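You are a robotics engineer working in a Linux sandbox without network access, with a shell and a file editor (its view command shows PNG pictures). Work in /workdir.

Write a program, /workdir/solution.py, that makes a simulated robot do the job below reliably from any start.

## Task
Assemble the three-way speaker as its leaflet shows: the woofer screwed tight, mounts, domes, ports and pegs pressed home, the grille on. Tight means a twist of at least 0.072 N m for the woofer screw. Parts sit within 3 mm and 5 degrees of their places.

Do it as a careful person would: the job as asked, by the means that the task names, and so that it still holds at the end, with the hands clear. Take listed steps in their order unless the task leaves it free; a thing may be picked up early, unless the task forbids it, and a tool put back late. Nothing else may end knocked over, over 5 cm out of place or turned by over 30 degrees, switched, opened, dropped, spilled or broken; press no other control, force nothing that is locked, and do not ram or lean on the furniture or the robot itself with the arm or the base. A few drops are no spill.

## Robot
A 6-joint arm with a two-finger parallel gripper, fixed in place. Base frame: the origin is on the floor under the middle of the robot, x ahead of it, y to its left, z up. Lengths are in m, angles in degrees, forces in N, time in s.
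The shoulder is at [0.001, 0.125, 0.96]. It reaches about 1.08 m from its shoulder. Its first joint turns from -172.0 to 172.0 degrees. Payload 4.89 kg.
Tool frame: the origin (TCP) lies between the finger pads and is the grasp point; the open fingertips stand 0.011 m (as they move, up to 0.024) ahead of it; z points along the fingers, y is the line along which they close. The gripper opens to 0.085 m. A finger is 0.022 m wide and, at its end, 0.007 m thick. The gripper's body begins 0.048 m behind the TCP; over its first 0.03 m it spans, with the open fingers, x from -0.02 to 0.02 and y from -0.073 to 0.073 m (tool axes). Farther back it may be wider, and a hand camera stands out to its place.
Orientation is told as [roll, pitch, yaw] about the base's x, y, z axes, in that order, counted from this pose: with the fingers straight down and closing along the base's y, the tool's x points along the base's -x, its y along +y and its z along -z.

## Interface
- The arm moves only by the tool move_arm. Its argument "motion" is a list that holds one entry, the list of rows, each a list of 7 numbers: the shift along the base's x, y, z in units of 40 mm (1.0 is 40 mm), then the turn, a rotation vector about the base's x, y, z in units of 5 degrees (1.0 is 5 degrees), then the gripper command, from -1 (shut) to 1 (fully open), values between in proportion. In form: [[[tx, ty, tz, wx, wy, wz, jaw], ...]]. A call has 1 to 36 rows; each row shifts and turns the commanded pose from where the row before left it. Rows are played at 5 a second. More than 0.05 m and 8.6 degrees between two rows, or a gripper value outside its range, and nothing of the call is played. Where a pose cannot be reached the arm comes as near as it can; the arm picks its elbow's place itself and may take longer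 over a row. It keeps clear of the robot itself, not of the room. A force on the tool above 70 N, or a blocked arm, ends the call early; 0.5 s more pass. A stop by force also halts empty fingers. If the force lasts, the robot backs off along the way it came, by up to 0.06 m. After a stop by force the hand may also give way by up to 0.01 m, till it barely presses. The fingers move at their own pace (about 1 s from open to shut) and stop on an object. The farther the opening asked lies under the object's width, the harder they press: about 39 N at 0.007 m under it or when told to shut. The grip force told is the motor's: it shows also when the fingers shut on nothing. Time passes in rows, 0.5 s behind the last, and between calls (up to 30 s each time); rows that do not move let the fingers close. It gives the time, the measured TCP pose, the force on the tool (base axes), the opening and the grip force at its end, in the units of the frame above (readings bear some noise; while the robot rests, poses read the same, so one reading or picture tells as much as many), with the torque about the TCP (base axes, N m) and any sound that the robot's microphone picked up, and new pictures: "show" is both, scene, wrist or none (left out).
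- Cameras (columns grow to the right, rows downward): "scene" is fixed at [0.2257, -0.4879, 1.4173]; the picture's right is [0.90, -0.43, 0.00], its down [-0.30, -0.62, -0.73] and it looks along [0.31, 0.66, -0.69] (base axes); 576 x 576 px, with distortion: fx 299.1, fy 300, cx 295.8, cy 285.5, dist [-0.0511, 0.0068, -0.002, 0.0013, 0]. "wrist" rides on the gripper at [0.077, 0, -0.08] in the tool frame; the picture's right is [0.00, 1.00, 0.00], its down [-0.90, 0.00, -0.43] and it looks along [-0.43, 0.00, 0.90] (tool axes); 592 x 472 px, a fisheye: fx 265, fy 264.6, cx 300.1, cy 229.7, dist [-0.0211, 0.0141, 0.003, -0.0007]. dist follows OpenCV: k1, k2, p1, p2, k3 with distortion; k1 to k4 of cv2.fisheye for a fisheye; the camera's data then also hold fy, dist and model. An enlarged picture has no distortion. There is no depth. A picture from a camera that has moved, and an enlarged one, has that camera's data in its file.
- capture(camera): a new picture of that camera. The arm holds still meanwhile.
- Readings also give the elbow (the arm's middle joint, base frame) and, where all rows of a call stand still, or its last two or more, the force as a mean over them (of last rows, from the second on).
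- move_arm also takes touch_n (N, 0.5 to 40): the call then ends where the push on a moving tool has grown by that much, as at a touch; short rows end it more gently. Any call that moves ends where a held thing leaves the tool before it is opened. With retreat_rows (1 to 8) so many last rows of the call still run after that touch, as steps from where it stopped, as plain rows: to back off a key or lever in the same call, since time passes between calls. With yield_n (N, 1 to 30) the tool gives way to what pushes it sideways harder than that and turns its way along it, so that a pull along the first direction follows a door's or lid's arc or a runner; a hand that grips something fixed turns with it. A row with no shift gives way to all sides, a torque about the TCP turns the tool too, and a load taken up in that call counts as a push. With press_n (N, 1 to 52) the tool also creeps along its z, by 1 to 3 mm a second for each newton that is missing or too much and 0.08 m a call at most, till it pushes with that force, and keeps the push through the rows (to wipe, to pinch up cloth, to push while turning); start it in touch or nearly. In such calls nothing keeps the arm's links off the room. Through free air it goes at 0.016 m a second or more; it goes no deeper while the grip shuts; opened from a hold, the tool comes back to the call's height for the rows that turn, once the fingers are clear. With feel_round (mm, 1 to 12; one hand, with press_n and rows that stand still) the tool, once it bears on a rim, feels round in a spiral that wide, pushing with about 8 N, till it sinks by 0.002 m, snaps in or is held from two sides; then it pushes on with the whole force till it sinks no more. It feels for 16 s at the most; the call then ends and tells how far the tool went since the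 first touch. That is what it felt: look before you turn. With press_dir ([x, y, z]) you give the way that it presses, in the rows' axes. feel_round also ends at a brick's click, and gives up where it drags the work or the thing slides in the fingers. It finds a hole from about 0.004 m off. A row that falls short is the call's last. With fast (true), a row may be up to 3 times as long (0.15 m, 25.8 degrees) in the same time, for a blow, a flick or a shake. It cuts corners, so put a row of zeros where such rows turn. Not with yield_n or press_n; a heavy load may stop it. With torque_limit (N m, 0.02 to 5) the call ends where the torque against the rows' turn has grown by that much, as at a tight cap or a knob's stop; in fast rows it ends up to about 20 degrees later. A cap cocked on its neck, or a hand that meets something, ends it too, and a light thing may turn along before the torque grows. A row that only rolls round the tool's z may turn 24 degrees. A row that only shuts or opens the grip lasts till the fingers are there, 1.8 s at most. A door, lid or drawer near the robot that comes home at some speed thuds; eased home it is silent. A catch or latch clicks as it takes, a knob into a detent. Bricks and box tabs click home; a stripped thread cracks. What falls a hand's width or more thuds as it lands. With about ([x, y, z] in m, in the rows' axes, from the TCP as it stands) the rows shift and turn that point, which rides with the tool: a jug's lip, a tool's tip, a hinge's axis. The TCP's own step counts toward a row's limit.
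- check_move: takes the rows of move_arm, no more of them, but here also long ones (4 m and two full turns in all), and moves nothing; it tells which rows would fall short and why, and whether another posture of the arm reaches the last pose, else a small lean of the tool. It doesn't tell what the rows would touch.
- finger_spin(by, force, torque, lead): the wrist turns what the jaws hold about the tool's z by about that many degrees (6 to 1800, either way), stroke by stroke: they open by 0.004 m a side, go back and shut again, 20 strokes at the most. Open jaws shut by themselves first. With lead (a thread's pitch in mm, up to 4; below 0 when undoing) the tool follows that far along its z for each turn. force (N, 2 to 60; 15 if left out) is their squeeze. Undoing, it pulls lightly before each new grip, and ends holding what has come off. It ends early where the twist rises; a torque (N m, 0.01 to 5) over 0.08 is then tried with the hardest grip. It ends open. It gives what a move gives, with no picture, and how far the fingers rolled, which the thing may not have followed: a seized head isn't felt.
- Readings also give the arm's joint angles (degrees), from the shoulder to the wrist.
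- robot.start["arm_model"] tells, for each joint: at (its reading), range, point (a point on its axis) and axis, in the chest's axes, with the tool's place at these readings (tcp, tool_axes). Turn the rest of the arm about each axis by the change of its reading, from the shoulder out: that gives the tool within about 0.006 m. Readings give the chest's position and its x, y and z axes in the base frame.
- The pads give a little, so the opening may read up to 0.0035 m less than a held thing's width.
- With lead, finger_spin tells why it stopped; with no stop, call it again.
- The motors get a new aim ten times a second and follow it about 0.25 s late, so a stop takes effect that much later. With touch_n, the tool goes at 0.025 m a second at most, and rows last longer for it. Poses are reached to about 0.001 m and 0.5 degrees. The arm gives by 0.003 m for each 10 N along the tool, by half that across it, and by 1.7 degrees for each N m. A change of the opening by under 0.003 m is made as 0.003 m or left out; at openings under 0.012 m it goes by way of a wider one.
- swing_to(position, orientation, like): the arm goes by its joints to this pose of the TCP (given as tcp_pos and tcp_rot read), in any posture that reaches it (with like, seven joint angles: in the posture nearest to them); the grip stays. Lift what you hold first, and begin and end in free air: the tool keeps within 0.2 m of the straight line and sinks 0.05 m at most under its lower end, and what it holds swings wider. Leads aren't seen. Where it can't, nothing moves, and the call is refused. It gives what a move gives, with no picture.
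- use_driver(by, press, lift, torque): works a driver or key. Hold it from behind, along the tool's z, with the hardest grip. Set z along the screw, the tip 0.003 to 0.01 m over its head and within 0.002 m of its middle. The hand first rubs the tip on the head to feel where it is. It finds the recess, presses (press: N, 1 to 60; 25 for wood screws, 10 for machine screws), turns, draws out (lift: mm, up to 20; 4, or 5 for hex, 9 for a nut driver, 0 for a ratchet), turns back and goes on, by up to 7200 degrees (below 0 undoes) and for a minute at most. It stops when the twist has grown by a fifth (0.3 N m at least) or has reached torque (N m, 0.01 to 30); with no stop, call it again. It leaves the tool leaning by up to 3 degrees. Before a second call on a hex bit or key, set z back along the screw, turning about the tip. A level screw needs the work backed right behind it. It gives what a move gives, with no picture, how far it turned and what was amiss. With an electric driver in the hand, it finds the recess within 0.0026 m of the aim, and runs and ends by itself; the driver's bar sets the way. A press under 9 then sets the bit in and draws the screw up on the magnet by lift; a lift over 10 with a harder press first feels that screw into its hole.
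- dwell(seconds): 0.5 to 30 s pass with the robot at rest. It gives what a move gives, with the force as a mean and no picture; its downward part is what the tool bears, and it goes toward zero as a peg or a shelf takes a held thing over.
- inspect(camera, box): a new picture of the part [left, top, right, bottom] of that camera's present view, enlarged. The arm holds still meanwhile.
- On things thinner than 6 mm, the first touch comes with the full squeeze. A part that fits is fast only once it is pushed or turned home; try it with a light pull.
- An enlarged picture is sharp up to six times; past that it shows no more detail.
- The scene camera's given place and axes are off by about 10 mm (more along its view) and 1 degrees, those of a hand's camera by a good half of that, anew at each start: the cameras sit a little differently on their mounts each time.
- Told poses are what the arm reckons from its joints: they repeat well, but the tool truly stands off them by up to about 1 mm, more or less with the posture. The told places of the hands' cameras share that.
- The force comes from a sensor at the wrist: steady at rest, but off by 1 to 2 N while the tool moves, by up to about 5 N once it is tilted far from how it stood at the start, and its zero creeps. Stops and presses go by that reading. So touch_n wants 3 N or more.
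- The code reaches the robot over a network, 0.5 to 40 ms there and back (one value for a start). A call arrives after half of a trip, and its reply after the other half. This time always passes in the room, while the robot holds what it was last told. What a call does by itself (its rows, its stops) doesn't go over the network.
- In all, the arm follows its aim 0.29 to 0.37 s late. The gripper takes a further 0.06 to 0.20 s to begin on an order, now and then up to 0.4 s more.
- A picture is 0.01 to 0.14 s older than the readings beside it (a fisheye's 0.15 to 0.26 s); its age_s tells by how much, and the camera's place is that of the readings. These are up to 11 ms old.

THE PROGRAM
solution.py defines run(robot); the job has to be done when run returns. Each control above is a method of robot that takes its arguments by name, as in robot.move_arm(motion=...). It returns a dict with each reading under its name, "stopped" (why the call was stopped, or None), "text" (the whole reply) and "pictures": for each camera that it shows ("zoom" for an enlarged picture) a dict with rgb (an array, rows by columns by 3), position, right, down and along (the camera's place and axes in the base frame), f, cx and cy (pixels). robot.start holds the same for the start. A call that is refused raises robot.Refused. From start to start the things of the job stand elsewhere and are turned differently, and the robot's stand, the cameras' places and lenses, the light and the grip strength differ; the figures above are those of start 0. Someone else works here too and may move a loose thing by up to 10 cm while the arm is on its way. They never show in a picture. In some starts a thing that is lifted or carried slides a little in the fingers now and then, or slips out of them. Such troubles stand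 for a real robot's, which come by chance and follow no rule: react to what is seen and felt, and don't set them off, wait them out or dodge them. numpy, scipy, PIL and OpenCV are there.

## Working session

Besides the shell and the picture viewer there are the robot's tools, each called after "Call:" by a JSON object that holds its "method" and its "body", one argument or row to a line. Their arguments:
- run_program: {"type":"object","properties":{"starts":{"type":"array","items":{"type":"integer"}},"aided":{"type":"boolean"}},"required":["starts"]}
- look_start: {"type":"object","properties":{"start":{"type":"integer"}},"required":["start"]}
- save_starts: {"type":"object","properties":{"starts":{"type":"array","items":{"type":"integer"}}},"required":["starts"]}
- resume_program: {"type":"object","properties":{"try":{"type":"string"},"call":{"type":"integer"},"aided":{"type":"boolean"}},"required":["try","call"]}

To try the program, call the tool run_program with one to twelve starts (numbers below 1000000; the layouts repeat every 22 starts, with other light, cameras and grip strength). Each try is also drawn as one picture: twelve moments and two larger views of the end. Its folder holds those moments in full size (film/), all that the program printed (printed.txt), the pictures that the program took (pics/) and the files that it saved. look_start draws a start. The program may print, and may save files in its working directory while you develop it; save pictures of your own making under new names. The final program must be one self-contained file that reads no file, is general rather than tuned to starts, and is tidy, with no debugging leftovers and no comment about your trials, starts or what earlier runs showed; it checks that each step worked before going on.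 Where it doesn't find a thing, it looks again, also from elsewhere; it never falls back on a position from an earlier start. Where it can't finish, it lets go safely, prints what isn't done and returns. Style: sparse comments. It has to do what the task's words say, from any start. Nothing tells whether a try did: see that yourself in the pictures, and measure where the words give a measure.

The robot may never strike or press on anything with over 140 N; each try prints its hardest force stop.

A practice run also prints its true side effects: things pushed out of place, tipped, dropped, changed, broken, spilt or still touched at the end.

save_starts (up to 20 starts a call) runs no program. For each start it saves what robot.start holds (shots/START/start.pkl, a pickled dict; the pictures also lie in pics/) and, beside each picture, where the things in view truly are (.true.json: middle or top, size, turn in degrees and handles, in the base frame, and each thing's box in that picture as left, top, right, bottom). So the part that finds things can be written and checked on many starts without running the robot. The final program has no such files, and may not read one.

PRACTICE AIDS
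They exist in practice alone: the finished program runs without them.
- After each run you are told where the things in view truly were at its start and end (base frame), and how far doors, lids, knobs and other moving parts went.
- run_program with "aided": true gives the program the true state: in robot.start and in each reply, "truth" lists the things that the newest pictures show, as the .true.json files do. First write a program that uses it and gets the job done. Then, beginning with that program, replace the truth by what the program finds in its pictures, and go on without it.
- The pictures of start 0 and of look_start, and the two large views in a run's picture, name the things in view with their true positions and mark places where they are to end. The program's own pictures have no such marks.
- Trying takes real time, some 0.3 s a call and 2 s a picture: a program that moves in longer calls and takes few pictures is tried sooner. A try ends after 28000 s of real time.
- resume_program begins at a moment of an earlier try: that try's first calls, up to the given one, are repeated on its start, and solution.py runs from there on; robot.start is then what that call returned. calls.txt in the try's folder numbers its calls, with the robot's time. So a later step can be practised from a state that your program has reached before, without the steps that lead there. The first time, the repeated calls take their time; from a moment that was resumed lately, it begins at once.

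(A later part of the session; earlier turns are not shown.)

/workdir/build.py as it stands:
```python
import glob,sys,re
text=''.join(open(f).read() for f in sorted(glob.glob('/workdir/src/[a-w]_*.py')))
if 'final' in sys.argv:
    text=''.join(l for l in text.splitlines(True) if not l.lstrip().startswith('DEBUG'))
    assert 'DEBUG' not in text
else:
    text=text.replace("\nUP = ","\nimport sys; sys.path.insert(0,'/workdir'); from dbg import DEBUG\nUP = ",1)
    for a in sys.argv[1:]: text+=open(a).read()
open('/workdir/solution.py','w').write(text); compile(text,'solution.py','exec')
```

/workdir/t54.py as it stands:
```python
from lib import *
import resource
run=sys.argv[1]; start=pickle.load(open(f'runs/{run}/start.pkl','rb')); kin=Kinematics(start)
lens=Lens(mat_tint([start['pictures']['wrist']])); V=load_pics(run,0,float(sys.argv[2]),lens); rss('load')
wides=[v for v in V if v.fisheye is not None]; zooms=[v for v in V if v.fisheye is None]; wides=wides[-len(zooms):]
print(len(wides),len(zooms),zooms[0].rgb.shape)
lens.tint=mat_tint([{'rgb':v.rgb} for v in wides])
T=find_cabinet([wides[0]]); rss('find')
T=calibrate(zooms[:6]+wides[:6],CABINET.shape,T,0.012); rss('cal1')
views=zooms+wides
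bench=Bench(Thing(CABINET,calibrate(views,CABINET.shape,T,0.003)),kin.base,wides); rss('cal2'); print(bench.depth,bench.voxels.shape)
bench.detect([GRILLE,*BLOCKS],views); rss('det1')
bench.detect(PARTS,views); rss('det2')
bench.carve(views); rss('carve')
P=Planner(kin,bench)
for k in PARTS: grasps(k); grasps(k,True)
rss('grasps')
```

```bash
cd /workdir && sed -n 1,290p src/i_job.py
```

```text
# ---------------------------------------------------------------- looking over the bench

class Survey:
    """The first look round, from above everything that can stand on the bench."""
    HEADROOM = 0.285
    # The camera's place (outward, leftward, above the cabinet) and the side of the hand that it is turned to.
    STATIONS = [(-0.06, 0, 0.34, -40), (-0.08, -0.17, 0.32, -100), (-0.1, 0, 0.42, 180), (-0.22, 0, 0.32, 180),
                (-0.08, 0.17, 0.32, 100), (-0.06, 0, 0.34, 40)]

    def __init__(self, arm):
        self.arm, self.base = arm, arm.kinematics.base
        self.ceiling, self.wides, self.zooms = max(arm.T[2, 3], 1.05), [], []

    def visit(self, target, offset, side):
        arm, inward = self.arm, unit(level(self.base - target))
        for back in np.arange(0, 0.4, 0.02):
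            eye = target + offset + back * inward
            tool = pose(axes(target - eye, heading(side - math.pi / 2)), eye) @ inverse(CAMERA_MOUNT)
            start, tool = (shifted(T, UP * max(self.ceiling - lowest_point(T, MAX_OPENING), 0)) for T in (arm.T, tool))
            if arm.kinematics.solve(tool)[1]:
                arm.glide(arm.kinematics.path([arm.T, start, tool]))
                return True
        return False

    def record(self, target, offset, side):
        if self.visit(target, offset, side):
            self.wides.append(self.arm.wide())
            self.zooms.append(self.arm.zoom(target, 0.175))

    def spot_cabinet(self, view):
        self.arm.lens.tint = mat_tint([{"rgb": view.rgb}])
        for guess, quality in cabinet_poses(view)[:3]:
            if quality > 0.4:
                zoom = self.arm.zoom(apply(guess, UP * CABINET.shape.height), 0.2)
                T, quality = max((fit(CABINET.shape, guess @ spun(half_turn), [zoom], on_plane(0.004, 0.02, 0.008))
                                  for half_turn in (0, math.pi)), key=second)
                if quality > 0.65:
                    return T
        return None

    def find_cabinet(self):
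        T, ahead = self.spot_cabinet(self.arm.wide()), azimuth(self.arm.T[:3, 3] - self.base)
        for bearing in ahead + vec(0, 30, -30, 60, -60, 15, -15, 90, -90) * DEGREE:
            way = heading(bearing)
            if T is None and self.visit(self.base + 0.8 * way - 0.2 * UP, 0.5 * UP - 0.28 * way, bearing + math.pi):
                T = self.spot_cabinet(self.arm.wide())
        if T is None:
            raise Trouble("the cabinet was not found")
        return T

    def run(self):
        T = self.find_cabinet()
        self.ceiling = T[2, 3] + self.HEADROOM
        top = apply(T, UP * CABINET.shape.height)
        ahead = azimuth(top - self.base)
        for out, left, up, side in self.STATIONS:
            self.record(top, turn(UP * ahead) @ vec(out, left, up), ahead + side * DEGREE)
        self.arm.lens.tint = mat_tint([{"rgb": view.rgb} for view in self.wides])
        T = calibrate(self.zooms + self.wides, CABINET.shape, T, 0.012)
        bench = Bench(Thing(CABINET, T), self.base, self.wides)
        for tile in bench.tiles():
            way, far = unit(level(tile - self.base)), norm(level(tile - self.base)) > 0.8
            self.record(tile, UP * 0.43 if far else UP * 0.41 - 0.06 * way, azimuth(way) + (35 if far else 180) * DEGREE)
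        views = self.zooms + self.wides
        bench = Bench(Thing(CABINET, calibrate(views, CABINET.shape, T, 0.003)), self.base, self.wides)
        bench.detect([GRILLE, *BLOCKS], views)
        bench.detect(PARTS, views)
        bench.carve(views)
        return bench, views


# ---------------------------------------------------------------- the job

class Job:
    ATTEMPTS = 12

    def __init__(self, robot):
        self.arm = Arm(robot)
        self.bench = self.planner = None
        self.held = self.grasp = self.G = None
        self.last_seen, self.cabinet_checked = [], False

    # Getting about and looking

    def cargo(self):
        """The things to leave out of clearance checks, and the points of what is held in the tool's frame."""
        if not self.held:
            return (), None
        skin = self.held.kind.shape.skin
        return [self.held], apply(inverse(self.G), skin[::len(skin) // 300 + 1])

    def travel(self, B, opening=None):
        arm = self.arm
        opening = arm.opening if opening is None else opening
        arm.grip(min(opening, arm.opening))
        upright = self.G[2, :3] if self.held and self.held.kind.shape.symmetry else None
        arm.glide(self.planner.route(arm.T, B, round(arm.width, 3), *self.cargo(), upright))
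        arm.grip(opening)

    def face(self, target, distance, opening=None, unlike=None):
        """Brings the camera to where it has a clear view of the target."""
        width = round(self.arm.width, 3) if opening is None else opening
        self.travel(self.planner.viewpoint(target, distance, self.arm.T, width, *self.cargo(), unlike), opening)

    def survey(self):
        self.bench, views = Survey(self.arm).run()
        self.planner = Planner(self.arm.kinematics, self.bench)
        DEBUG("survey", [(t.kind.name, t.centre) for t in self.bench.things], self.arm.lens.correction[:3, 3])
        self.gauge_height(views)

    def gauge_height(self, views):
        """Touches the cabinet's top, and brings the camera into agreement with the fingertips."""
        arm, bench, opening = self.arm, self.bench, 0.02
        spots = apply(bench.cabinet.T, [(0.015, y, CABINET.shape.height) for y in (0.056, -0.056)])
        tool = self.planner.bearing(spun(SPINS, spots[:, None]).reshape(-1, 4, 4), opening, arm.T)
        self.travel(shifted(tool, UP * 0.05), opening)
        views = [*views, arm.wide(), arm.zoom(bench.cabinet.centre + UP * 0.038, 0.13)]
        left = arm.lower(shifted(tool, -UP * 0.005), 4, gently=(0.01, 0.0))
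        height = lowest_point(arm.T, opening) - CABINET.shape.height
        arm.shift(UP * 0.05)
        if left and abs(height - bench.top) < 0.005:
            T = calibrate(views, CABINET.shape, bench.cabinet.T, 0.003, height)
            DEBUG("height", height - bench.top, arm.lens.correction[:3, 3], rotvec_of(arm.lens.correction[:3, :3]), arm.lens.gain)
            for thing in bench.things:
                thing.T, thing.views = shifted(thing.T, UP * (height - bench.top)), []
            bench.cabinet.T, bench.top = T, height

    def search(self, kind):
        """Looks for a part where it was last seen, then over the whole bench."""
        bench, missing = self.bench, self.bench.missing(kind)
        for target in self.last_seen[::-1] + sorted(bench.tiles(), key=lambda tile: norm(tile - bench.cabinet.centre)):
            target = level(target) + UP * (bench.board_under(target[None])[0] + 0.01)
            for distance in (0.3, 0.4):
                try:
                    self.face(target, distance + 0.1 * (kind is GRILLE), MAX_OPENING)
                    break
                except Trouble:
                    continue
            views = [self.arm.zoom(target, 0.15), self.arm.wide()]
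            for rest in range(len(kind.rests)):
                bench.detect([kind], views, rest)
                if bench.missing(kind) < missing:
                    bench.unclutter(bench.loose(kind))
                    return
        bench.refuted.clear()
        raise Trouble(f"no loose {kind.name} was found")

    def forget(self, thing):
        self.bench.things.remove(thing)
        self.last_seen = [*self.last_seen[-1:], thing.centre]

    def examine(self, thing, earlier=()):
        """Corrects the pose of a loose thing from where the camera is."""
        radius = thing.kind.shape.radius
        views = [self.arm.wide() if thing.kind is GRILLE else self.arm.zoom(thing.centre, 1.5 * radius + 0.012), *earlier]
        T, quality = self.bench.refit(thing, views, 0.002, min(0.08, 0.004 / radius), afresh=True)
        DEBUG.fit("examine", thing, T, quality, views)
        if quality < (0.24 if thing.kind is SCREW else 0.42):
            self.bench.refuted.append((thing.kind, thing.centre))
            self.forget(thing)
            raise Trouble(f"the {thing.kind.name} is not where it was")
        thing.T = T

    def register(self, views):
        """Corrects the cabinet's pose from close pictures of it and of the woofer in it."""
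        bench, before = self.bench, self.bench.cabinet.T
        woofers = [woofer for woofer in bench.seated(WOOFER) if bench.seated(SCREW) or self.held]
        group = Group([(thing.kind.shape, inverse(before) @ thing.T) for thing in [bench.cabinet, *woofers]])
        covers = [thing for thing in bench.things if thing.seat is not None or thing is self.held]
        for slide in (0.001, 0.004):
            T, quality = fit(group, before, views, on_plane(slide, 5 * slide, 0.0007), covers)
            DEBUG.fit("register", bench.cabinet, T, quality, views, shape=group)
            if quality > 0.55:
                bench.move_cabinet(T)
                return
        if not self.cabinet_checked and (quality < 0.35 or gap(T, before)[0] > 0.0015):
            self.refind_cabinet()
            self.cabinet_checked = gap(bench.cabinet.T, before)[0] < 0.0015
            raise Trouble("the cabinet was not made out")

    def refind_cabinet(self):
        bench = self.bench
        self.arm.shift(UP * 0.04)
        self.face(bench.cabinet.centre + UP * 0.04, 0.34)
        view, before, fits = self.arm.wide(), bench.cabinet.T, []
        seen = sorted(sightings(CABINET, 0, view, lambda spots: np.full(spots.shape[:-1], bench.top)), key=second)
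        for T in [before] + [T @ spun(half_turn) for T, _ in seen[-3:] for half_turn in (0, math.pi)]:
            bench.move_cabinet(T)
            covers = [thing for thing in bench.things if thing.seat is not None or thing is self.held]
            fits.append(fit(CABINET.shape, T, [view], on_plane(0.008, 0.05, 0.001), covers))
        T, quality = max(fits, key=second)
        bench.move_cabinet(T if quality > 0.5 else before)

    def regauge(self, views):
        """Finds how the held thing sits in the fingers."""
        thing, tool = self.held, self.arm.T
        shape, closing = thing.kind.shape, tool[:3, 1]
        thing.T = tool @ inverse(self.G)
        ray, grip = unit(thing.centre - views[0].eye), apply(thing.T, UP * thing.kind.grips[0][0])
        across = unit(np.cross(closing, ray))
        fits = []
        for doubt, (slide, swing) in enumerate(((0.001, 0.008), (0.0015, 0.05), (0.004, 0.22))):
            depth = slide * (0.15 if thing.kind is SCREW else 1)
            twists = freedoms([across * slide, ray * depth, closing * 0.0004], [closing * swing, across * 0.02, ray * 0.02])
            T, quality = fit(shape, thing.T, views, twists, self.bench.neighbours(thing), grip)
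            DEBUG.fit("regauge", thing, T, quality, views)
            fits.append((T, quality - 0.06 * doubt))
            if quality > 0.75:
                break
        T, quality = max(fits, key=second)
        if quality < (0.25 if thing.kind is SCREW else 0.4):
            self.park()
            raise Trouble(f"the {thing.kind.name} was not made out in the fingers")
        thing.T, self.G = T, inverse(T) @ tool

    def study(self, kind, seat):
        """Close pictures of a seat, which correct the poses of the cabinet and of what is held."""
        mouth = apply(self.bench.cabinet.T, seat + UP * kind.travel)
        views = [self.arm.wide() if kind is GRILLE else self.arm.zoom(mouth + UP * 0.01, 0.1)]
        if kind.shape.width < 0.02:
            views.insert(0, self.arm.zoom(mouth + UP * (0.008 + kind.shape.height / 3), 0.025 + kind.shape.height / 2))
        if self.held:
            self.regauge(views)
        self.register(views)
        return views

    def sight(self, thing):
        """Looks at a part in its hole; gives how far it stands above its seat, or None if it is not there."""
        kind, bench = thing.kind, self.bench
        views = self.study(kind, thing.seat)
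        cabinet, play = bench.cabinet.T, 0.06 if kind is PEG else np.clip(0.001 / kind.shape.radius, 0.02, 0.03)
        mouth = apply(cabinet, thing.seat + UP * kind.travel)
        twists = on_plane(0.0005, 0.01, 0.003, np.eye(3)[:2] * play)
        upright = cabinet @ pose(axes(UP, cabinet[:3, :3].T @ thing.T[:3, 0]), thing.seat)
        T, quality = thing.T, 0.0
        for guess in [thing.T] + [shifted(upright, UP * rise) for rise in np.arange(0, kind.travel - 0.001, 0.004)]:
            if quality < 0.68:
                T, quality = max((T, quality), fit(kind.shape, guess, views, twists, bench.neighbours(thing), mouth),
                                 key=second)
        rise, astray = (T - upright)[2, 3], norm(apply(inverse(T), mouth)[:2])
        DEBUG.fit("sight", thing, T, quality, views, "rise", round(rise * 1000, 2), "astray", round(astray * 1000, 2), "tilt", (inverse(cabinet) @ T)[:2, 2] / DEGREE)
        if quality < (0.3 if kind is SCREW else 0.42) or astray > 0.0025 or rise > kind.travel - 0.0005:
            return None
        thing.T = T
        return rise

    def confirm(self, thing):
        rise = self.sight(thing)
        if rise is None:
            self.face(thing.centre + UP * thing.kind.shape.height / 2, 0.12 + thing.kind.shape.radius, unlike=self.eye)
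            rise = self.sight(thing)
        if rise is None:
            self.forget(thing)
            raise Trouble(f"the {thing.kind.name} is not in its place")
        return rise

    @property
    def eye(self):
        return (self.arm.T @ CAMERA_MOUNT)[:3, 3]

    # Taking and putting down

    def pick(self, thing, seat, patience):
        """Takes a thing for this seat; gives the pose in which to put it down on the way, if any."""
        arm, earlier = self.arm, []
        if self.bench.perched(thing):
            self.face(thing.centre, 0.2, unlike=thing.centre + UP)
            earlier = [arm.zoom(thing.centre, 0.05)]
            self.examine(thing)
        for _ in range(3):
            plan, direct = self.planner.course(thing, seat, arm.T, patience)
            if not plan:
                self.dislodge(thing)
                raise Trouble(f"the {thing.kind.name} could not be taken where it was")
            DEBUG("plan", thing.kind.name, "direct", direct, DEBUG.plan(plan))
            (grasp, _, thing.T), before = plan[0], plan[0][2]
            self.travel(shifted(before @ grasp.G, HOVER * way_out(before @ grasp.G)), grasp.opening)
            self.examine(thing, earlier)
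            shift, angle = gap(before, thing.T)
            if shift < 0.004 and angle < 0.12:
                break
        else:
            raise Trouble(f"the {thing.kind.name} does not lie still")
        tool = thing.T @ grasp.G
        way, air = way_out(tool), lowest_point(tool, grasp.opening) - self.bench.top
        to_bench = thing.kind is SCREW and air < 0.001
        left = arm.lower(shifted(tool, -UP * 0.0015 * to_bench), 4, way)
        if left > 0.0035:
```

```bash
cd /workdir && sed -n 291,600p src/i_job.py; cat dbg.py lg lib.py resume.py
```

```text
            arm.shift(way * 0.03)
            raise Trouble(f"the fingers met something over the {thing.kind.name}")
        miss = tool[:3, :3].T @ (arm.T[:3, 3] - tool[:3, 3] if not (to_bench and left) else
                                 level(arm.T[:3, 3] - tool[:3, 3]) - UP * air)
        arm.grip(0.0)
        DEBUG("grip", thing.kind.name, "width", arm.width, "miss", miss * 1000, "left", left * 1000, "air", air * 1000)
        if not direct and 0.003 < arm.width < grasp.width - 0.0036:
            grasp = Grasp(grasp.G, arm.width, grasp.opening, 0)
        if abs(arm.width - grasp.width) > 0.0036:
            arm.grip(grasp.opening)
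            arm.shift(way * HOVER)
            raise Trouble(f"the {thing.kind.name} was not gripped")
        self.held, self.grasp, self.G = thing, grasp, grasp.G @ pose(position=miss * (1, 0, 1))
        arm.shift(way * HOVER)
        return None if direct else plan[2]

    def dislodge(self, thing):
        """Looks closer at a thing that the fingers cannot get at, and pushes it clear if that is still so."""
        arm, eye = self.arm, None
        for _ in range(2):
            self.face(thing.centre, 0.2, unlike=eye)
            self.examine(thing)
            self.bench.trim(arm.zoom(thing.centre, 0.1))
            eye = self.eye
        if not self.planner.picks(thing, arm.T, awkward=True):
            start, end = self.planner.shove(thing, arm.T)
            self.travel(shifted(start, UP * HOVER), 0.0)
            if not arm.lower(start, 4):
                arm.move(straight(start, end, 0.004), touch_n=6)
            arm.shift(UP * HOVER)
            thing.T = shifted(thing.T, (end - start)[:3, 3])
            self.forget(thing)
            self.search(thing.kind)

    def release(self, rise):
        arm, thing = self.arm, self.held
        thing.T, self.held = arm.T @ inverse(self.G), None
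        arm.grip(self.grasp.opening)
        arm.shift(way_out(arm.T) * rise)

    def put_down(self, T):
        thing, tool = self.held, T @ self.G
        self.travel(shifted(tool, way_out(tool) * 0.03))
        self.arm.lower(shifted(tool, -UP * 0.002), 4, way_out(tool))
        self.release(0.05)
        thing.T = T

    def park(self):
        thing = self.held
        plan = self.planner.relay(thing, [(Grasp(self.G, self.grasp.width, self.grasp.opening, 0), 0, thing.T)])
        plan = plan or self.planner.relay(thing, [(self.grasp, 0, thing.T)])
        if not plan:
            raise Trouble(f"there is no place to put the {thing.kind.name} down")
        self.put_down(plan[2])

    def fetch(self, kind, seat):
        """Takes a part so that it can be put into its seat, by way of a better place where need be."""
        if not self.bench.loose(kind):
            self.search(kind)
        thing = self.choose(kind, seat)
        for patience in (0.6, 2.0, 9.0):
            target = self.pick(thing, seat, patience)
            if target is None:
                return
            self.put_down(target)
        raise Trouble(f"the {kind.name} cannot be brought to its place")

    def choose(self, kind, seat):
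        """The loose part that is easiest to bring to this seat; those that may roll go first."""
        def rank(thing):
            plan = self.planner.direct(thing, seat, self.arm.T)
            cost = plan[1] if plan else 20 if self.planner.picks(thing, self.arm.T) else 40
            return cost - 200 * (thing.centre[2] - self.bench.top)

        loose = self.bench.loose(kind)
        return min(loose, key=rank) if len(loose) > 1 else loose[0]

    # Fitting

    def insert(self, seat):
        """Puts the held part into its hole and lets go."""
        arm, bench, thing = self.arm, self.bench, self.held
        kind = thing.kind
        plan = self.planner.transfer(thing, [(self.grasp, 0, thing.T)], *self.planner.seatings(kind, seat))
        if not plan:
            self.park()
            raise Trouble(f"the {kind.name} has to be taken anew")
        goal = inverse(bench.cabinet.T) @ plan[2]
        mouth = seat[2] + kind.travel - goal[2, 3]
        if kind is SCREW:
            holes = apply(inverse(bench.cabinet.T) @ bench.seated(WOOFER)[0].T, Woofer.HOLES)
            goal = shifted(goal, 0.6 * level(min(holes - seat, key=norm)))

        def tool(rise):
            return shifted(bench.cabinet.T @ goal, UP * rise) @ self.G

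        def depth():
            return mouth - (arm.T - tool(0))[2, 3]

        for _ in range(3):
            self.travel(tool(mouth + 0.018))
            self.study(kind, seat)
            shift, angle = gap(self.G, self.grasp.G)
            if angle > 0.15 or shift > 0.006:
                self.grasp = Grasp(self.G, self.grasp.width, self.grasp.opening, 0)
                raise Trouble(f"the {kind.name} slid in the fingers")
            if kind is WOOFER and arm.lower(tool(0.003), 6) == 0:
                self.study(kind, seat)
            beyond = 0.004 if kind is PEG else 0.001 if kind.release == (0.0,) else 0.0
            arm.lower(tool(-beyond), 6, gently=(mouth + beyond + 0.003, mouth - 0.008))
            DEBUG("insert", kind.name, "depth", depth() * 1000, "of", mouth * 1000, "off", (arm.T - tool(0))[:3, 3] * 1000, arm.reply["ft_force"])
            if depth() < (kind.entry if kind is PEG else mouth - 0.0015):
                arm.feel(6 if kind is SCREW else 10)
                DEBUG("felt", depth() * 1000, "off", (arm.T - tool(0))[:3, 3] * 1000, gap(arm.T, tool(0))[1] / DEGREE)
            if depth() > kind.entry:
                if kind is PEG:
                    arm.lower(shifted(arm.aim, -UP * 0.014), 12, gently=(0.014, 0.0))
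                    DEBUG("driven", depth() * 1000, arm.reply["ft_force"], arm.reply.get("heard"))
                self.release(0.025 + kind.shape.height / 3)
                thing.seat = seat
                return thing
            arm.shift(UP * (depth() + 0.016))
        self.park()
        raise Trouble(f"the {kind.name} does not go into its hole")

    def press(self, thing):
        """Presses a part home with the fingertips; a peg's pin is gripped first, which sets the peg upright."""
        arm, bench, kind = self.arm, self.bench, thing.kind
        height, opening = kind.straddle
        for force in (15, 30) if kind is GRILLE else (36, 48):
            local = inverse(bench.cabinet.T) @ thing.T
            rise, lean = max(local[2, 3] - thing.seat[2], 0), level(local[:3, 2]) * (kind is PEG)
            frames = bench.cabinet.T @ pose(position=thing.seat + UP * height) @ symmetries(kind.shape)
            askew = 60 * np.abs(symmetries(kind.shape)[:, :3, 0] @ lean)
            goal = inverse(bench.cabinet.T) @ self.planner.bearing(frames, opening, arm.T, [thing], askew)
            self.travel(shifted(bench.cabinet.T @ goal, UP * (rise + kind.shape.height - height + 0.012)), opening)
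            self.study(kind, thing.seat)
            arm.lower(shifted(bench.cabinet.T @ goal, UP * (rise + 0.003 * (kind is PEG))), 6, gently=(0.003, 0.0))
            arm.grip(0.0 if kind is PEG else opening)
            snapped = arm.push(force)
            arm.grip(opening)
            arm.shift(UP * 0.035)
            if snapped:
                thing.T = shifted(thing.T, -UP * rise)
                DEBUG.later_look(self, thing)
                return
            rise = self.confirm(thing)
            if rise < 0.0014 and kind is GRILLE:
                return
        if rise > (0.0024 if kind is GRILLE else 0.0014):
            raise Trouble(f"the {kind.name} does not go home")

    def tighten(self, screw):
        arm, bench, opening = self.arm, self.bench, Ratchet.OPENING
        foot = apply(bench.cabinet.T, screw.seat + UP * SCREW.travel)
        start, sweep = self.planner.stroke(screw, foot, opening)
        self.travel(shifted(start, UP * 0.025), opening)
        self.confirm(screw)
        DEBUG("tighten: sweep", sweep / DEGREE, "lean", angle_between(start[:3, 2], -UP) / DEGREE)
        moved = apply(bench.cabinet.T, screw.seat + UP * SCREW.travel) - foot
        start, foot = shifted(start, moved), foot + moved
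        self.travel(shifted(start, UP * 0.025), opening)
        tight = 0 < arm.lower(shifted(start, -UP * 0.003), 4) < 0.005
        DEBUG("floor", (arm.T - start)[:3, 3] * 1000, arm.reply["ft_force"])
        tight = tight and Ratchet(arm, shifted(start, UP * (arm.T - start)[2, 3]), foot).tighten(sweep)
        arm.grip(opening)
        arm.shift(UP * 0.025)
        screw.T = bench.cabinet.T @ pose(position=screw.seat + UP * (0 if tight else 0.002))
        if self.confirm(screw) > 0.001 or not tight:
            raise Trouble("the screw is not tight")

    def align_woofer(self, woofer):
        """Makes sure that the screws can pass through the woofer's frame into their holes."""
        holes = apply(inverse(self.bench.cabinet.T) @ woofer.T, Woofer.HOLES)[:, :2]
        worst = max(norm(holes - vec(*hole) / 1000).min() for hole in SCREW_HOLES)
        DEBUG("woofer holes", worst * 1000)
        if worst > 0.0009:
            woofer.seat = None
            raise Trouble("the woofer's holes are not over the cabinet's")

    # The steps

    def recover(self):
        arm = self.arm
        if self.held and abs(arm.width - self.grasp.width) > min(0.004, self.grasp.width / 2):
            self.held.T = arm.T @ inverse(self.G)
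            self.forget(self.held)
            self.held = None
            arm.grip(self.grasp.opening)

    def persist(self, step, *arguments):
        self.cabinet_checked = False
        for attempt in range(self.ATTEMPTS):
            try:
                return step(*arguments)
            except Trouble as trouble:
                print(f"{trouble}; trying again" if attempt + 1 < self.ATTEMPTS else trouble)
                self.recover()
        raise Trouble("giving up")

    def place(self, kind, seat):
        """Sees to it that a part stands in this seat's hole; gives that part."""
        thing = next((thing for thing in self.bench.seated(kind) if thing.seat is seat), None)
        if not thing:
            if not self.held:
                self.fetch(kind, seat)
            thing = self.insert(seat)
            thing.T = self.bench.cabinet.T @ pose(position=seat + UP * (0.0045 if kind is SCREW else 0.002)) @ pose(
                axes(UP, self.bench.cabinet.T[:3, :3].T @ thing.T[:3, 0]))
            self.confirm(thing)
            if kind is WOOFER:
                self.align_woofer(thing)
        return thing

    def steps(self):
        """(what it achieves, action, kind, seat) in the leaflet's order."""
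        def screw_down(kind, seat):
            self.tighten(self.place(kind, seat))

        def press_home(kind, seat):
            self.press(self.place(kind, seat))

        stages = [("seated", self.place, WOOFER), ("set in", self.place, SCREW), ("tight", screw_down, SCREW)]
        stages += [("home", press_home, kind) for kind in (*MOUNTS, *DOMES, PORT, PEG, GRILLE)]
        seats = {kind: list(np.array(kind.seats) / 1000) for kind in PARTS}
        return [(f"{kind.name}{f' {k + 1}' if kind.count > 1 else ''} {state}", action, kind, seat)
                for state, action, kind in stages for k, seat in enumerate(seats[kind])]

    def withdraw(self):
        if self.held:
            self.park()
        if self.planner:
            self.face(self.bench.cabinet.centre, 0.4)

    def work(self, steps):
        try:
            if not self.bench:
                self.persist(self.survey)
            while steps:
                DEBUG("=====", steps[0][0])
                self.persist(*steps[0][1:])
                steps.pop(0)
                DEBUG.checkpoint(self, steps)
            print("The speaker is assembled.")
        except (Trouble, self.arm.robot.Refused):
            print("Not done:", ", ".join(step[0] for step in steps))
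        with suppress(Trouble, self.arm.robot.Refused):
            self.withdraw()


def run(robot):
    job = Job(robot)
    DEBUG.begin(job)
    job.work(job.steps())
import pickle,time,math
import numpy as np, cv2
np.set_printoptions(precision=2,suppress=True,linewidth=200)
class Debug:
    "Development log; the build leaves every line that calls it out of the final program."
    def __init__(s): s.g=None; s.job=None; s.n=0; s.t0=time.time(); s.log=None; s.calls=0; s.quiet=True; s.pics=[]; s.later=0
    def __call__(s,*a):
        if s.quiet: return
        t=s.job.arm.reply['time'] if s.job else 0
        s.log.write(f'{t:6.1f} {time.time()-s.t0:5.0f} '+' '.join(f'{x:.4g}' if isinstance(x,float) else str(x) for x in a)+'\n'); s.log.flush()
    def detail(s,*a): s('   cand',*[(np.round(x*1000) if isinstance(x,np.ndarray) else float(x) if not isinstance(x,str) else x) for x in a])
    def begin(s,job):
        s.job=job; s.quiet=False; s.log=open('log.txt','w'); s.g=job.survey.__globals__
        if 'arm_model' in job.arm.robot.start: pickle.dump(job.arm.robot.start,open('start.pkl','wb'))
    def later_look(s,job,thing):
        if thing.kind.name=='peg': s('peg after snap'); job.sight(thing)
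    def keep(s,picture,arm): pass
    def move(s,arm,chain,guards):
        if s.quiet: return
        r=arm.reply
        with open('moves.pkl','ab') as f: pickle.dump(dict(t=r['time'],chain=chain,T=arm.T,stop=r['stopped'],guards=guards,F=r['ft_force'],M=r['moment'],q=r['joint angles'],w=r['grip_width']),f)
        if r['stopped'] or r.get('heard') or any('reach' in k for k in r): s('   move',guards,'|',(r['stopped'] or '').split(';')[0].replace('the force on the tool changed by as much as was asked','touch'),'|',r.get('heard') or '',*[k for k in r if 'reach' in k],'F',r['ft_force'],'err',(arm.T-chain[-1])[:3,3]*1000)
    def fit(s,what,thing,T,q,views,*more,shape=None):
        if s.quiet: return
        g=s.g; s.n+=1; sh=shape or thing.kind.shape
        s(f'   #{s.n}',what,thing.kind.name,'q',round(float(q),2),'d',(g['apply'](T,sh.middle)-thing.centre)*1000,'rot',np.degrees(g['rotvec_of'](T[:3,:3]@thing.T[:3,:3].T)),*more)
        ims=[]
        for v in views:
            im=v.rgb[...,::-1].copy(); im[v.clear==0]//=2
            P,_=sh.outline(g['apply'](g['inverse'](T),v.eye))
            for u in v.project(g['apply'](T,P)): cv2.circle(im,(int(u[0]*8),int(u[1]*8)),8,(255,0,255),-1,cv2.LINE_AA,3)
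            ims.append(cv2.resize(im,None,fx=592/im.shape[0],fy=592/im.shape[0]))
        im=np.hstack(ims); cv2.putText(im,f'{s.n} {what} {thing.kind.name} {q:.2f}',(4,22),0,.7,(0,0,255),2); cv2.imwrite(f'f{s.n:03d}.jpg',im)
        pickle.dump(dict(what=what,kind=thing.kind.name,T0=thing.T,T=T,q=q,tool=s.job.arm.T,width=s.job.arm.width,lens=(views[0].lens.tint,views[0].lens.correction,views[0].lens.gain),
            things=[(t.kind.name,t.T,t.seat is not None) for t in s.job.bench.things if t is not thing],
            views=[(cv2.imencode('.png',v.rgb)[1],v.told,v.focal,v.centre,v.fisheye,np.packbits(v.clear)) for v in views]),open(f'f{s.n:03d}.pkl','wb')) if what!='register' or q<.7 else None
    def plan(s,plan):
        g=s.g; (grasp,c,start),total,end=plan; lean=lambda T:round(math.degrees(g['angle_between']((T@grasp.G)[:3,2],-g['UP'])))
        R=grasp.G[:3,:3]; spot=R.T@(np.array([0,0,0.])-grasp.G[:3,3])
        return f"cost {c:.2f}/{total:.2f} grasp {grasp.cost:.2f} w {grasp.width*1000:.0f}/{grasp.opening*1000:.0f} lean {lean(start)}>{lean(end)} r {np.hypot(start[0,3]-.06,start[1,3]):.2f}>{np.hypot(end[0,3]-.06,end[1,3]):.2f} z {end[2,3]*1000:.1f}"
    def checkpoint(s,job,steps):
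        b=job.bench
        pickle.dump(dict(things=[(t.kind.name,t.T,t.seat) for t in b.things],frame=b.frame,depth=b.depth,top=b.top,bits=np.packbits(b.filled),shape=b.filled.shape,
            lens=(job.arm.lens.tint,job.arm.lens.correction,job.arm.lens.gain),biases=job.arm.biases,opening=job.arm.opening,left=len(steps)+s.later,time=job.arm.reply['time']),open(f'state{len(steps)+s.later:02d}.pkl','wb'))
        import resource; s('checkpoint',len(steps)+s.later,'cpu',round(time.process_time()),'MB',resource.getrusage(0).ru_maxrss//1024)
DEBUG=Debug()
#!/bin/bash
# lg RUN from to : compact log
cut -c1-${W:-150} /workdir/runs/$1/log.txt | grep -v "cand\|register\|stroke\|torque_limit\|checkpoint\|left the tool\| move {'touch\|move {'press" | awk -v a=$2 -v b=$3 '$1>=a && $1<=b {$2=""; print}' | sed 's/  */ /g; s/\[ /[/g'
import glob,pickle,time,sys
from dbg import DEBUG
for _f in sorted(glob.glob('/workdir/src/[a-w]_*.py')): exec(compile(open(_f).read(),_f,'exec'))
np.set_printoptions(precision=4,suppress=True,linewidth=200)
NAMES={'cabinet':'three-way cabinet','woofer':'square woofer','grille':'slatted grille','midrange dome':'dome midrange','tweeter dome':'dome tweeter','port':'bass port','peg':'grille peg','screw':'woofer screw'}
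def L(s,n): return pickle.load(open(f'/workdir/data/{s}/{n}.pkl','rb'))
def draw(view,things,scale=1):
    im=cv2.resize(view.rgb[...,::-1].copy(),None,fx=scale,fy=scale,interpolation=cv2.INTER_CUBIC)
    for t in things:
        P,_=t.kind.shape.outline(apply(inverse(t.T),view.eye))
        for u in (view.project(apply(t.T,P))+.5)*scale-.5: cv2.circle(im,(int(u[0]*8),int(u[1]*8)),6,(255,0,255),-1,cv2.LINE_AA,3)
    return im
def tile(ims,cols,size=None,out='/workdir/v/a.png'):
    if size: ims=[cv2.resize(i,None,fx=size/max(i.shape[:2]),fy=size/max(i.shape[:2]),interpolation=cv2.INTER_AREA) for i in ims]
    H=max(i.shape[0] for i in ims);W=max(i.shape[1] for i in ims)
    ims=[cv2.copyMakeBorder(i,0,H-i.shape[0],0,W-i.shape[1],0) for i in ims]
    while len(ims)%cols: ims.append(np.zeros_like(ims[0]))
    cv2.imwrite(out,np.vstack([np.hstack(ims[i:i+cols]) for i in range(0,len(ims),cols)]))
def load_views(s):
    recs=L(s,'recs'); E,g,C=L(s,'cal2'); lens=Lens(mat_tint([p for p in recs if p['tag']=='calwide']),E,g)
    V={}
    for p in recs[2:]:
        v=View(p,lens); hide_hand(v,.085); V.setdefault(p['tag'],[]).append(v)
    return V,C
KINDS={k.name:k for k in PARTS+BLOCKS+[CABINET]}
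def load_bench(s):
    things,frame,depth,bits,shape=L(s,'bench'); kin=Kinematics(L(s,'start'))
    b=Bench.__new__(Bench); b.things=[Thing(KINDS[n],T) for n,T in things]; b.cabinet=b.things[0]; b.base=kin.base; b.top=b.cabinet.T[2,3]
    b.frame,b.depth=frame,depth; b.filled=np.unpackbits(bits)[:np.prod(shape)].reshape(shape).astype(bool)
    back=b.ORIGIN[1]+np.arange(shape[1])*b.CELL>depth
    b.filled&=ndimage.binary_dilation(ndimage.binary_opening(b.filled[...,1:3].all(-1),np.ones((2,2))))[...,None]|back[None,:,None]; b.measure_clutter()
    return b,kin
def load_fit(run,n,scale=1):
    d=pickle.load(open(f'{run}/f{n:03d}.pkl','rb')); lens=Lens(*d['lens']); views=[]
    for png,told,focal,centre,fisheye,clear in d['views']:
        rgb=cv2.imdecode(png,1); clear=np.unpackbits(clear)[:rgb.shape[0]*rgb.shape[1]].reshape(rgb.shape[:2])
        if scale!=1: rgb=cv2.resize(rgb,None,fx=scale,fy=scale,interpolation=cv2.INTER_AREA); clear=cv2.resize(clear,rgb.shape[1::-1],interpolation=cv2.INTER_NEAREST)
        v=View.__new__(View); v.rgb,v.lens,v.told,v.focal,v.centre,v.fisheye,v.clear,v.colours=rgb,lens,told,focal*scale,(centre+.5)*scale-.5,fisheye,clear,{}
        views.append(v)
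    b=Bench.__new__(Bench); b.things=[Thing(KINDS[k],T,np.zeros(3) if s else None) for k,T,s in d['things']]; b.cabinet=b.things[0]; b.top=b.cabinet.T[2,3]
    t=Thing(KINDS[d['kind']],d['T0']); b.things.append(t)
    return d,b,t,views
def load_moves(run):
    out=[]
    with open(f'{run}/moves.pkl','rb') as f:
        while True:
            try: out.append(pickle.load(f))
            except EOFError: return out
def load_state(run,nn):
    s=pickle.load(open(f'/workdir/runs/{run}/state{nn:02d}.pkl','rb')); kin=Kinematics(pickle.load(open(f'/workdir/runs/{run}/start.pkl','rb')))
    b=object.__new__(Bench); b.things=[Thing(KINDS[n],T,seat) for n,T,seat in s['things']]
    b.cabinet=b.things[0]; b.base=kin.base; b.top=s['top']; b.frame=s['frame']; b.depth=s['depth']; b.refuted=[]; 
    b.filled=np.unpackbits(s['bits'])[:np.prod(s['shape'])].reshape(s['shape']).astype(bool); b.measure_clutter()
    return b,kin,Planner(kin,b)
def load_pics(run,t0,t1,lens,width=0.085):
    import json
    from PIL import Image
    calls=[l.split() for l in open(f'/workdir/runs/{run}/calls.txt') if l[0].isdigit()]
    times=[float(c[1]) for c in calls if c[3] in ('capture','inspect')]
    files=sorted(glob.glob(f'/workdir/runs/{run}/pics/*.json'),key=lambda f:int(f.split('/')[-1].split('_')[0]))[2:]
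    out=[]
    for f,t in zip(files,times):
        if t0<=t<=t1:
            d=json.load(open(f)); d['rgb']=np.array(Image.open(f[:-4]+'png').convert('RGB')); v=View(d,lens); hide_hand(v,width); v.time=t; v.name=f.split('/')[-1]; out.append(v)
    return out
"resume.py RUN NN [steps to do]: builds solution.py so that it goes on from that checkpoint; prints the call number."
import sys,pickle,os,subprocess,re
run,nn=sys.argv[1],int(sys.argv[2]); todo=sys.argv[3] if len(sys.argv)>3 else ':'
exp='/workdir/'+sys.argv[4] if len(sys.argv)>4 else '/none'
d=f'/workdir/runs/{run}'; S=run.split('start')[1]
st=f'{d}/start.pkl' if os.path.exists(f'{d}/start.pkl') else f'/workdir/shots/{S}/start.pkl'
state=pickle.load(open(f'{d}/state{nn:02d}.pkl','rb'))
open('/tmp/shim.py','w').write(f'''

def run(robot):
    import pickle,os
    class Proxy:
        start=pickle.load(open({st!r},'rb'))
        def __getattr__(s,k): return getattr(robot,k)
    job=Job(Proxy()); steps=job.steps(); arm=job.arm
    s=pickle.load(open('{d}/state{nn:02d}.pkl','rb'))
    arm.lens.tint,arm.lens.correction,arm.lens.gain=s['lens']; arm.biases=s['biases']; arm.opening=s['opening']
    arm.read(robot.dwell(seconds=0.5)); arm.aim=arm.T
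    kinds={{k.name:k for k in [CABINET,*BLOCKS,*PARTS]}}
    b=object.__new__(Bench); b.things=[]
    for name,T,seat in s['things']:
        if seat is not None: seat=min((x[3] for x in steps if x[2].name==name),key=lambda x:norm(x-seat))
        b.things.append(Thing(kinds[name],T,seat))
    b.cabinet=b.things[0]; b.base=arm.kinematics.base; b.top=s['top']; b.frame=s['frame']; b.depth=s['depth']; b.refuted=[]
    
    b.filled=np.unpackbits(s['bits'])[:np.prod(s['shape'])].reshape(s['shape']).astype(bool); b.measure_clutter()
    job.bench=b; job.planner=Planner(arm.kinematics,b)
    DEBUG.begin(job)
    if os.path.exists({exp!r}): exec(open({exp!r}).read(),dict(globals(),job=job,arm=arm,bench=b,robot=robot)); return
    job.work(steps[-s['left']:], slice(*[int(x) if x else None for x in {todo!r}.split(':')]))
''')
subprocess.run(['python3','build.py','/tmp/shim.py'])
t=open('solution.py').read()
t=t.replace("def work(self, steps):","def work(self, steps, part=slice(None)):\n        later=steps[part.stop:] if part.stop else []; steps=steps[part]; DEBUG.later=len(later)")
open('solution.py','w').write(t)
print([l.strip() for l in open(f'{d}/calls.txt') if re.match(r'\d+ [\d.]+ s',l) and abs(float(l.split()[1])-state['time'])<0.11], state['time'])
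```

```bash
cd /workdir && export OMP_NUM_THREADS=1 OPENBLAS_NUM_THREADS=1 && sed -i 's/T=find_cabinet(\[wides\[0\]\])/T=cabinet_poses(wides[0])[0][0]/; s/bench.voxels.shape/bench.filled.shape/' t54.py && python3 build.py && (timeout 500 python3 t54.py 031_start39 83 & timeout 500 python3 t33.py 16 0; wait)
```

```text
load 197 MB peak 198 now 1 s
19 19 (592, 592, 3)
find 289 MB peak 247 now 5 s
cal1 289 MB peak 277 now 6 s
cal2 289 MB peak 283 now 7 s
0.6929646455628173 (260, 131, 65)
det1 320 MB peak 320 now 21 s
== 16: rows 1015 cpu 45
   screw RELAY cost 2.59/4.44 grasp 1.40 w 20/31 lean 0>0 r 0.61>0.66 z 722.9
   peg RELAY cost 3.70/4.13 grasp 1.85 w 51/62 lean 30>0 r 0.84>0.72 z 727.5
det2 429 MB peak 393 now 49 s
carve 518 MB peak 380 now 55 s
grasps 518 MB peak 395 now 58 s
== 0: rows 885 cpu 22
   press peg lean 32
   press peg lean 32
```

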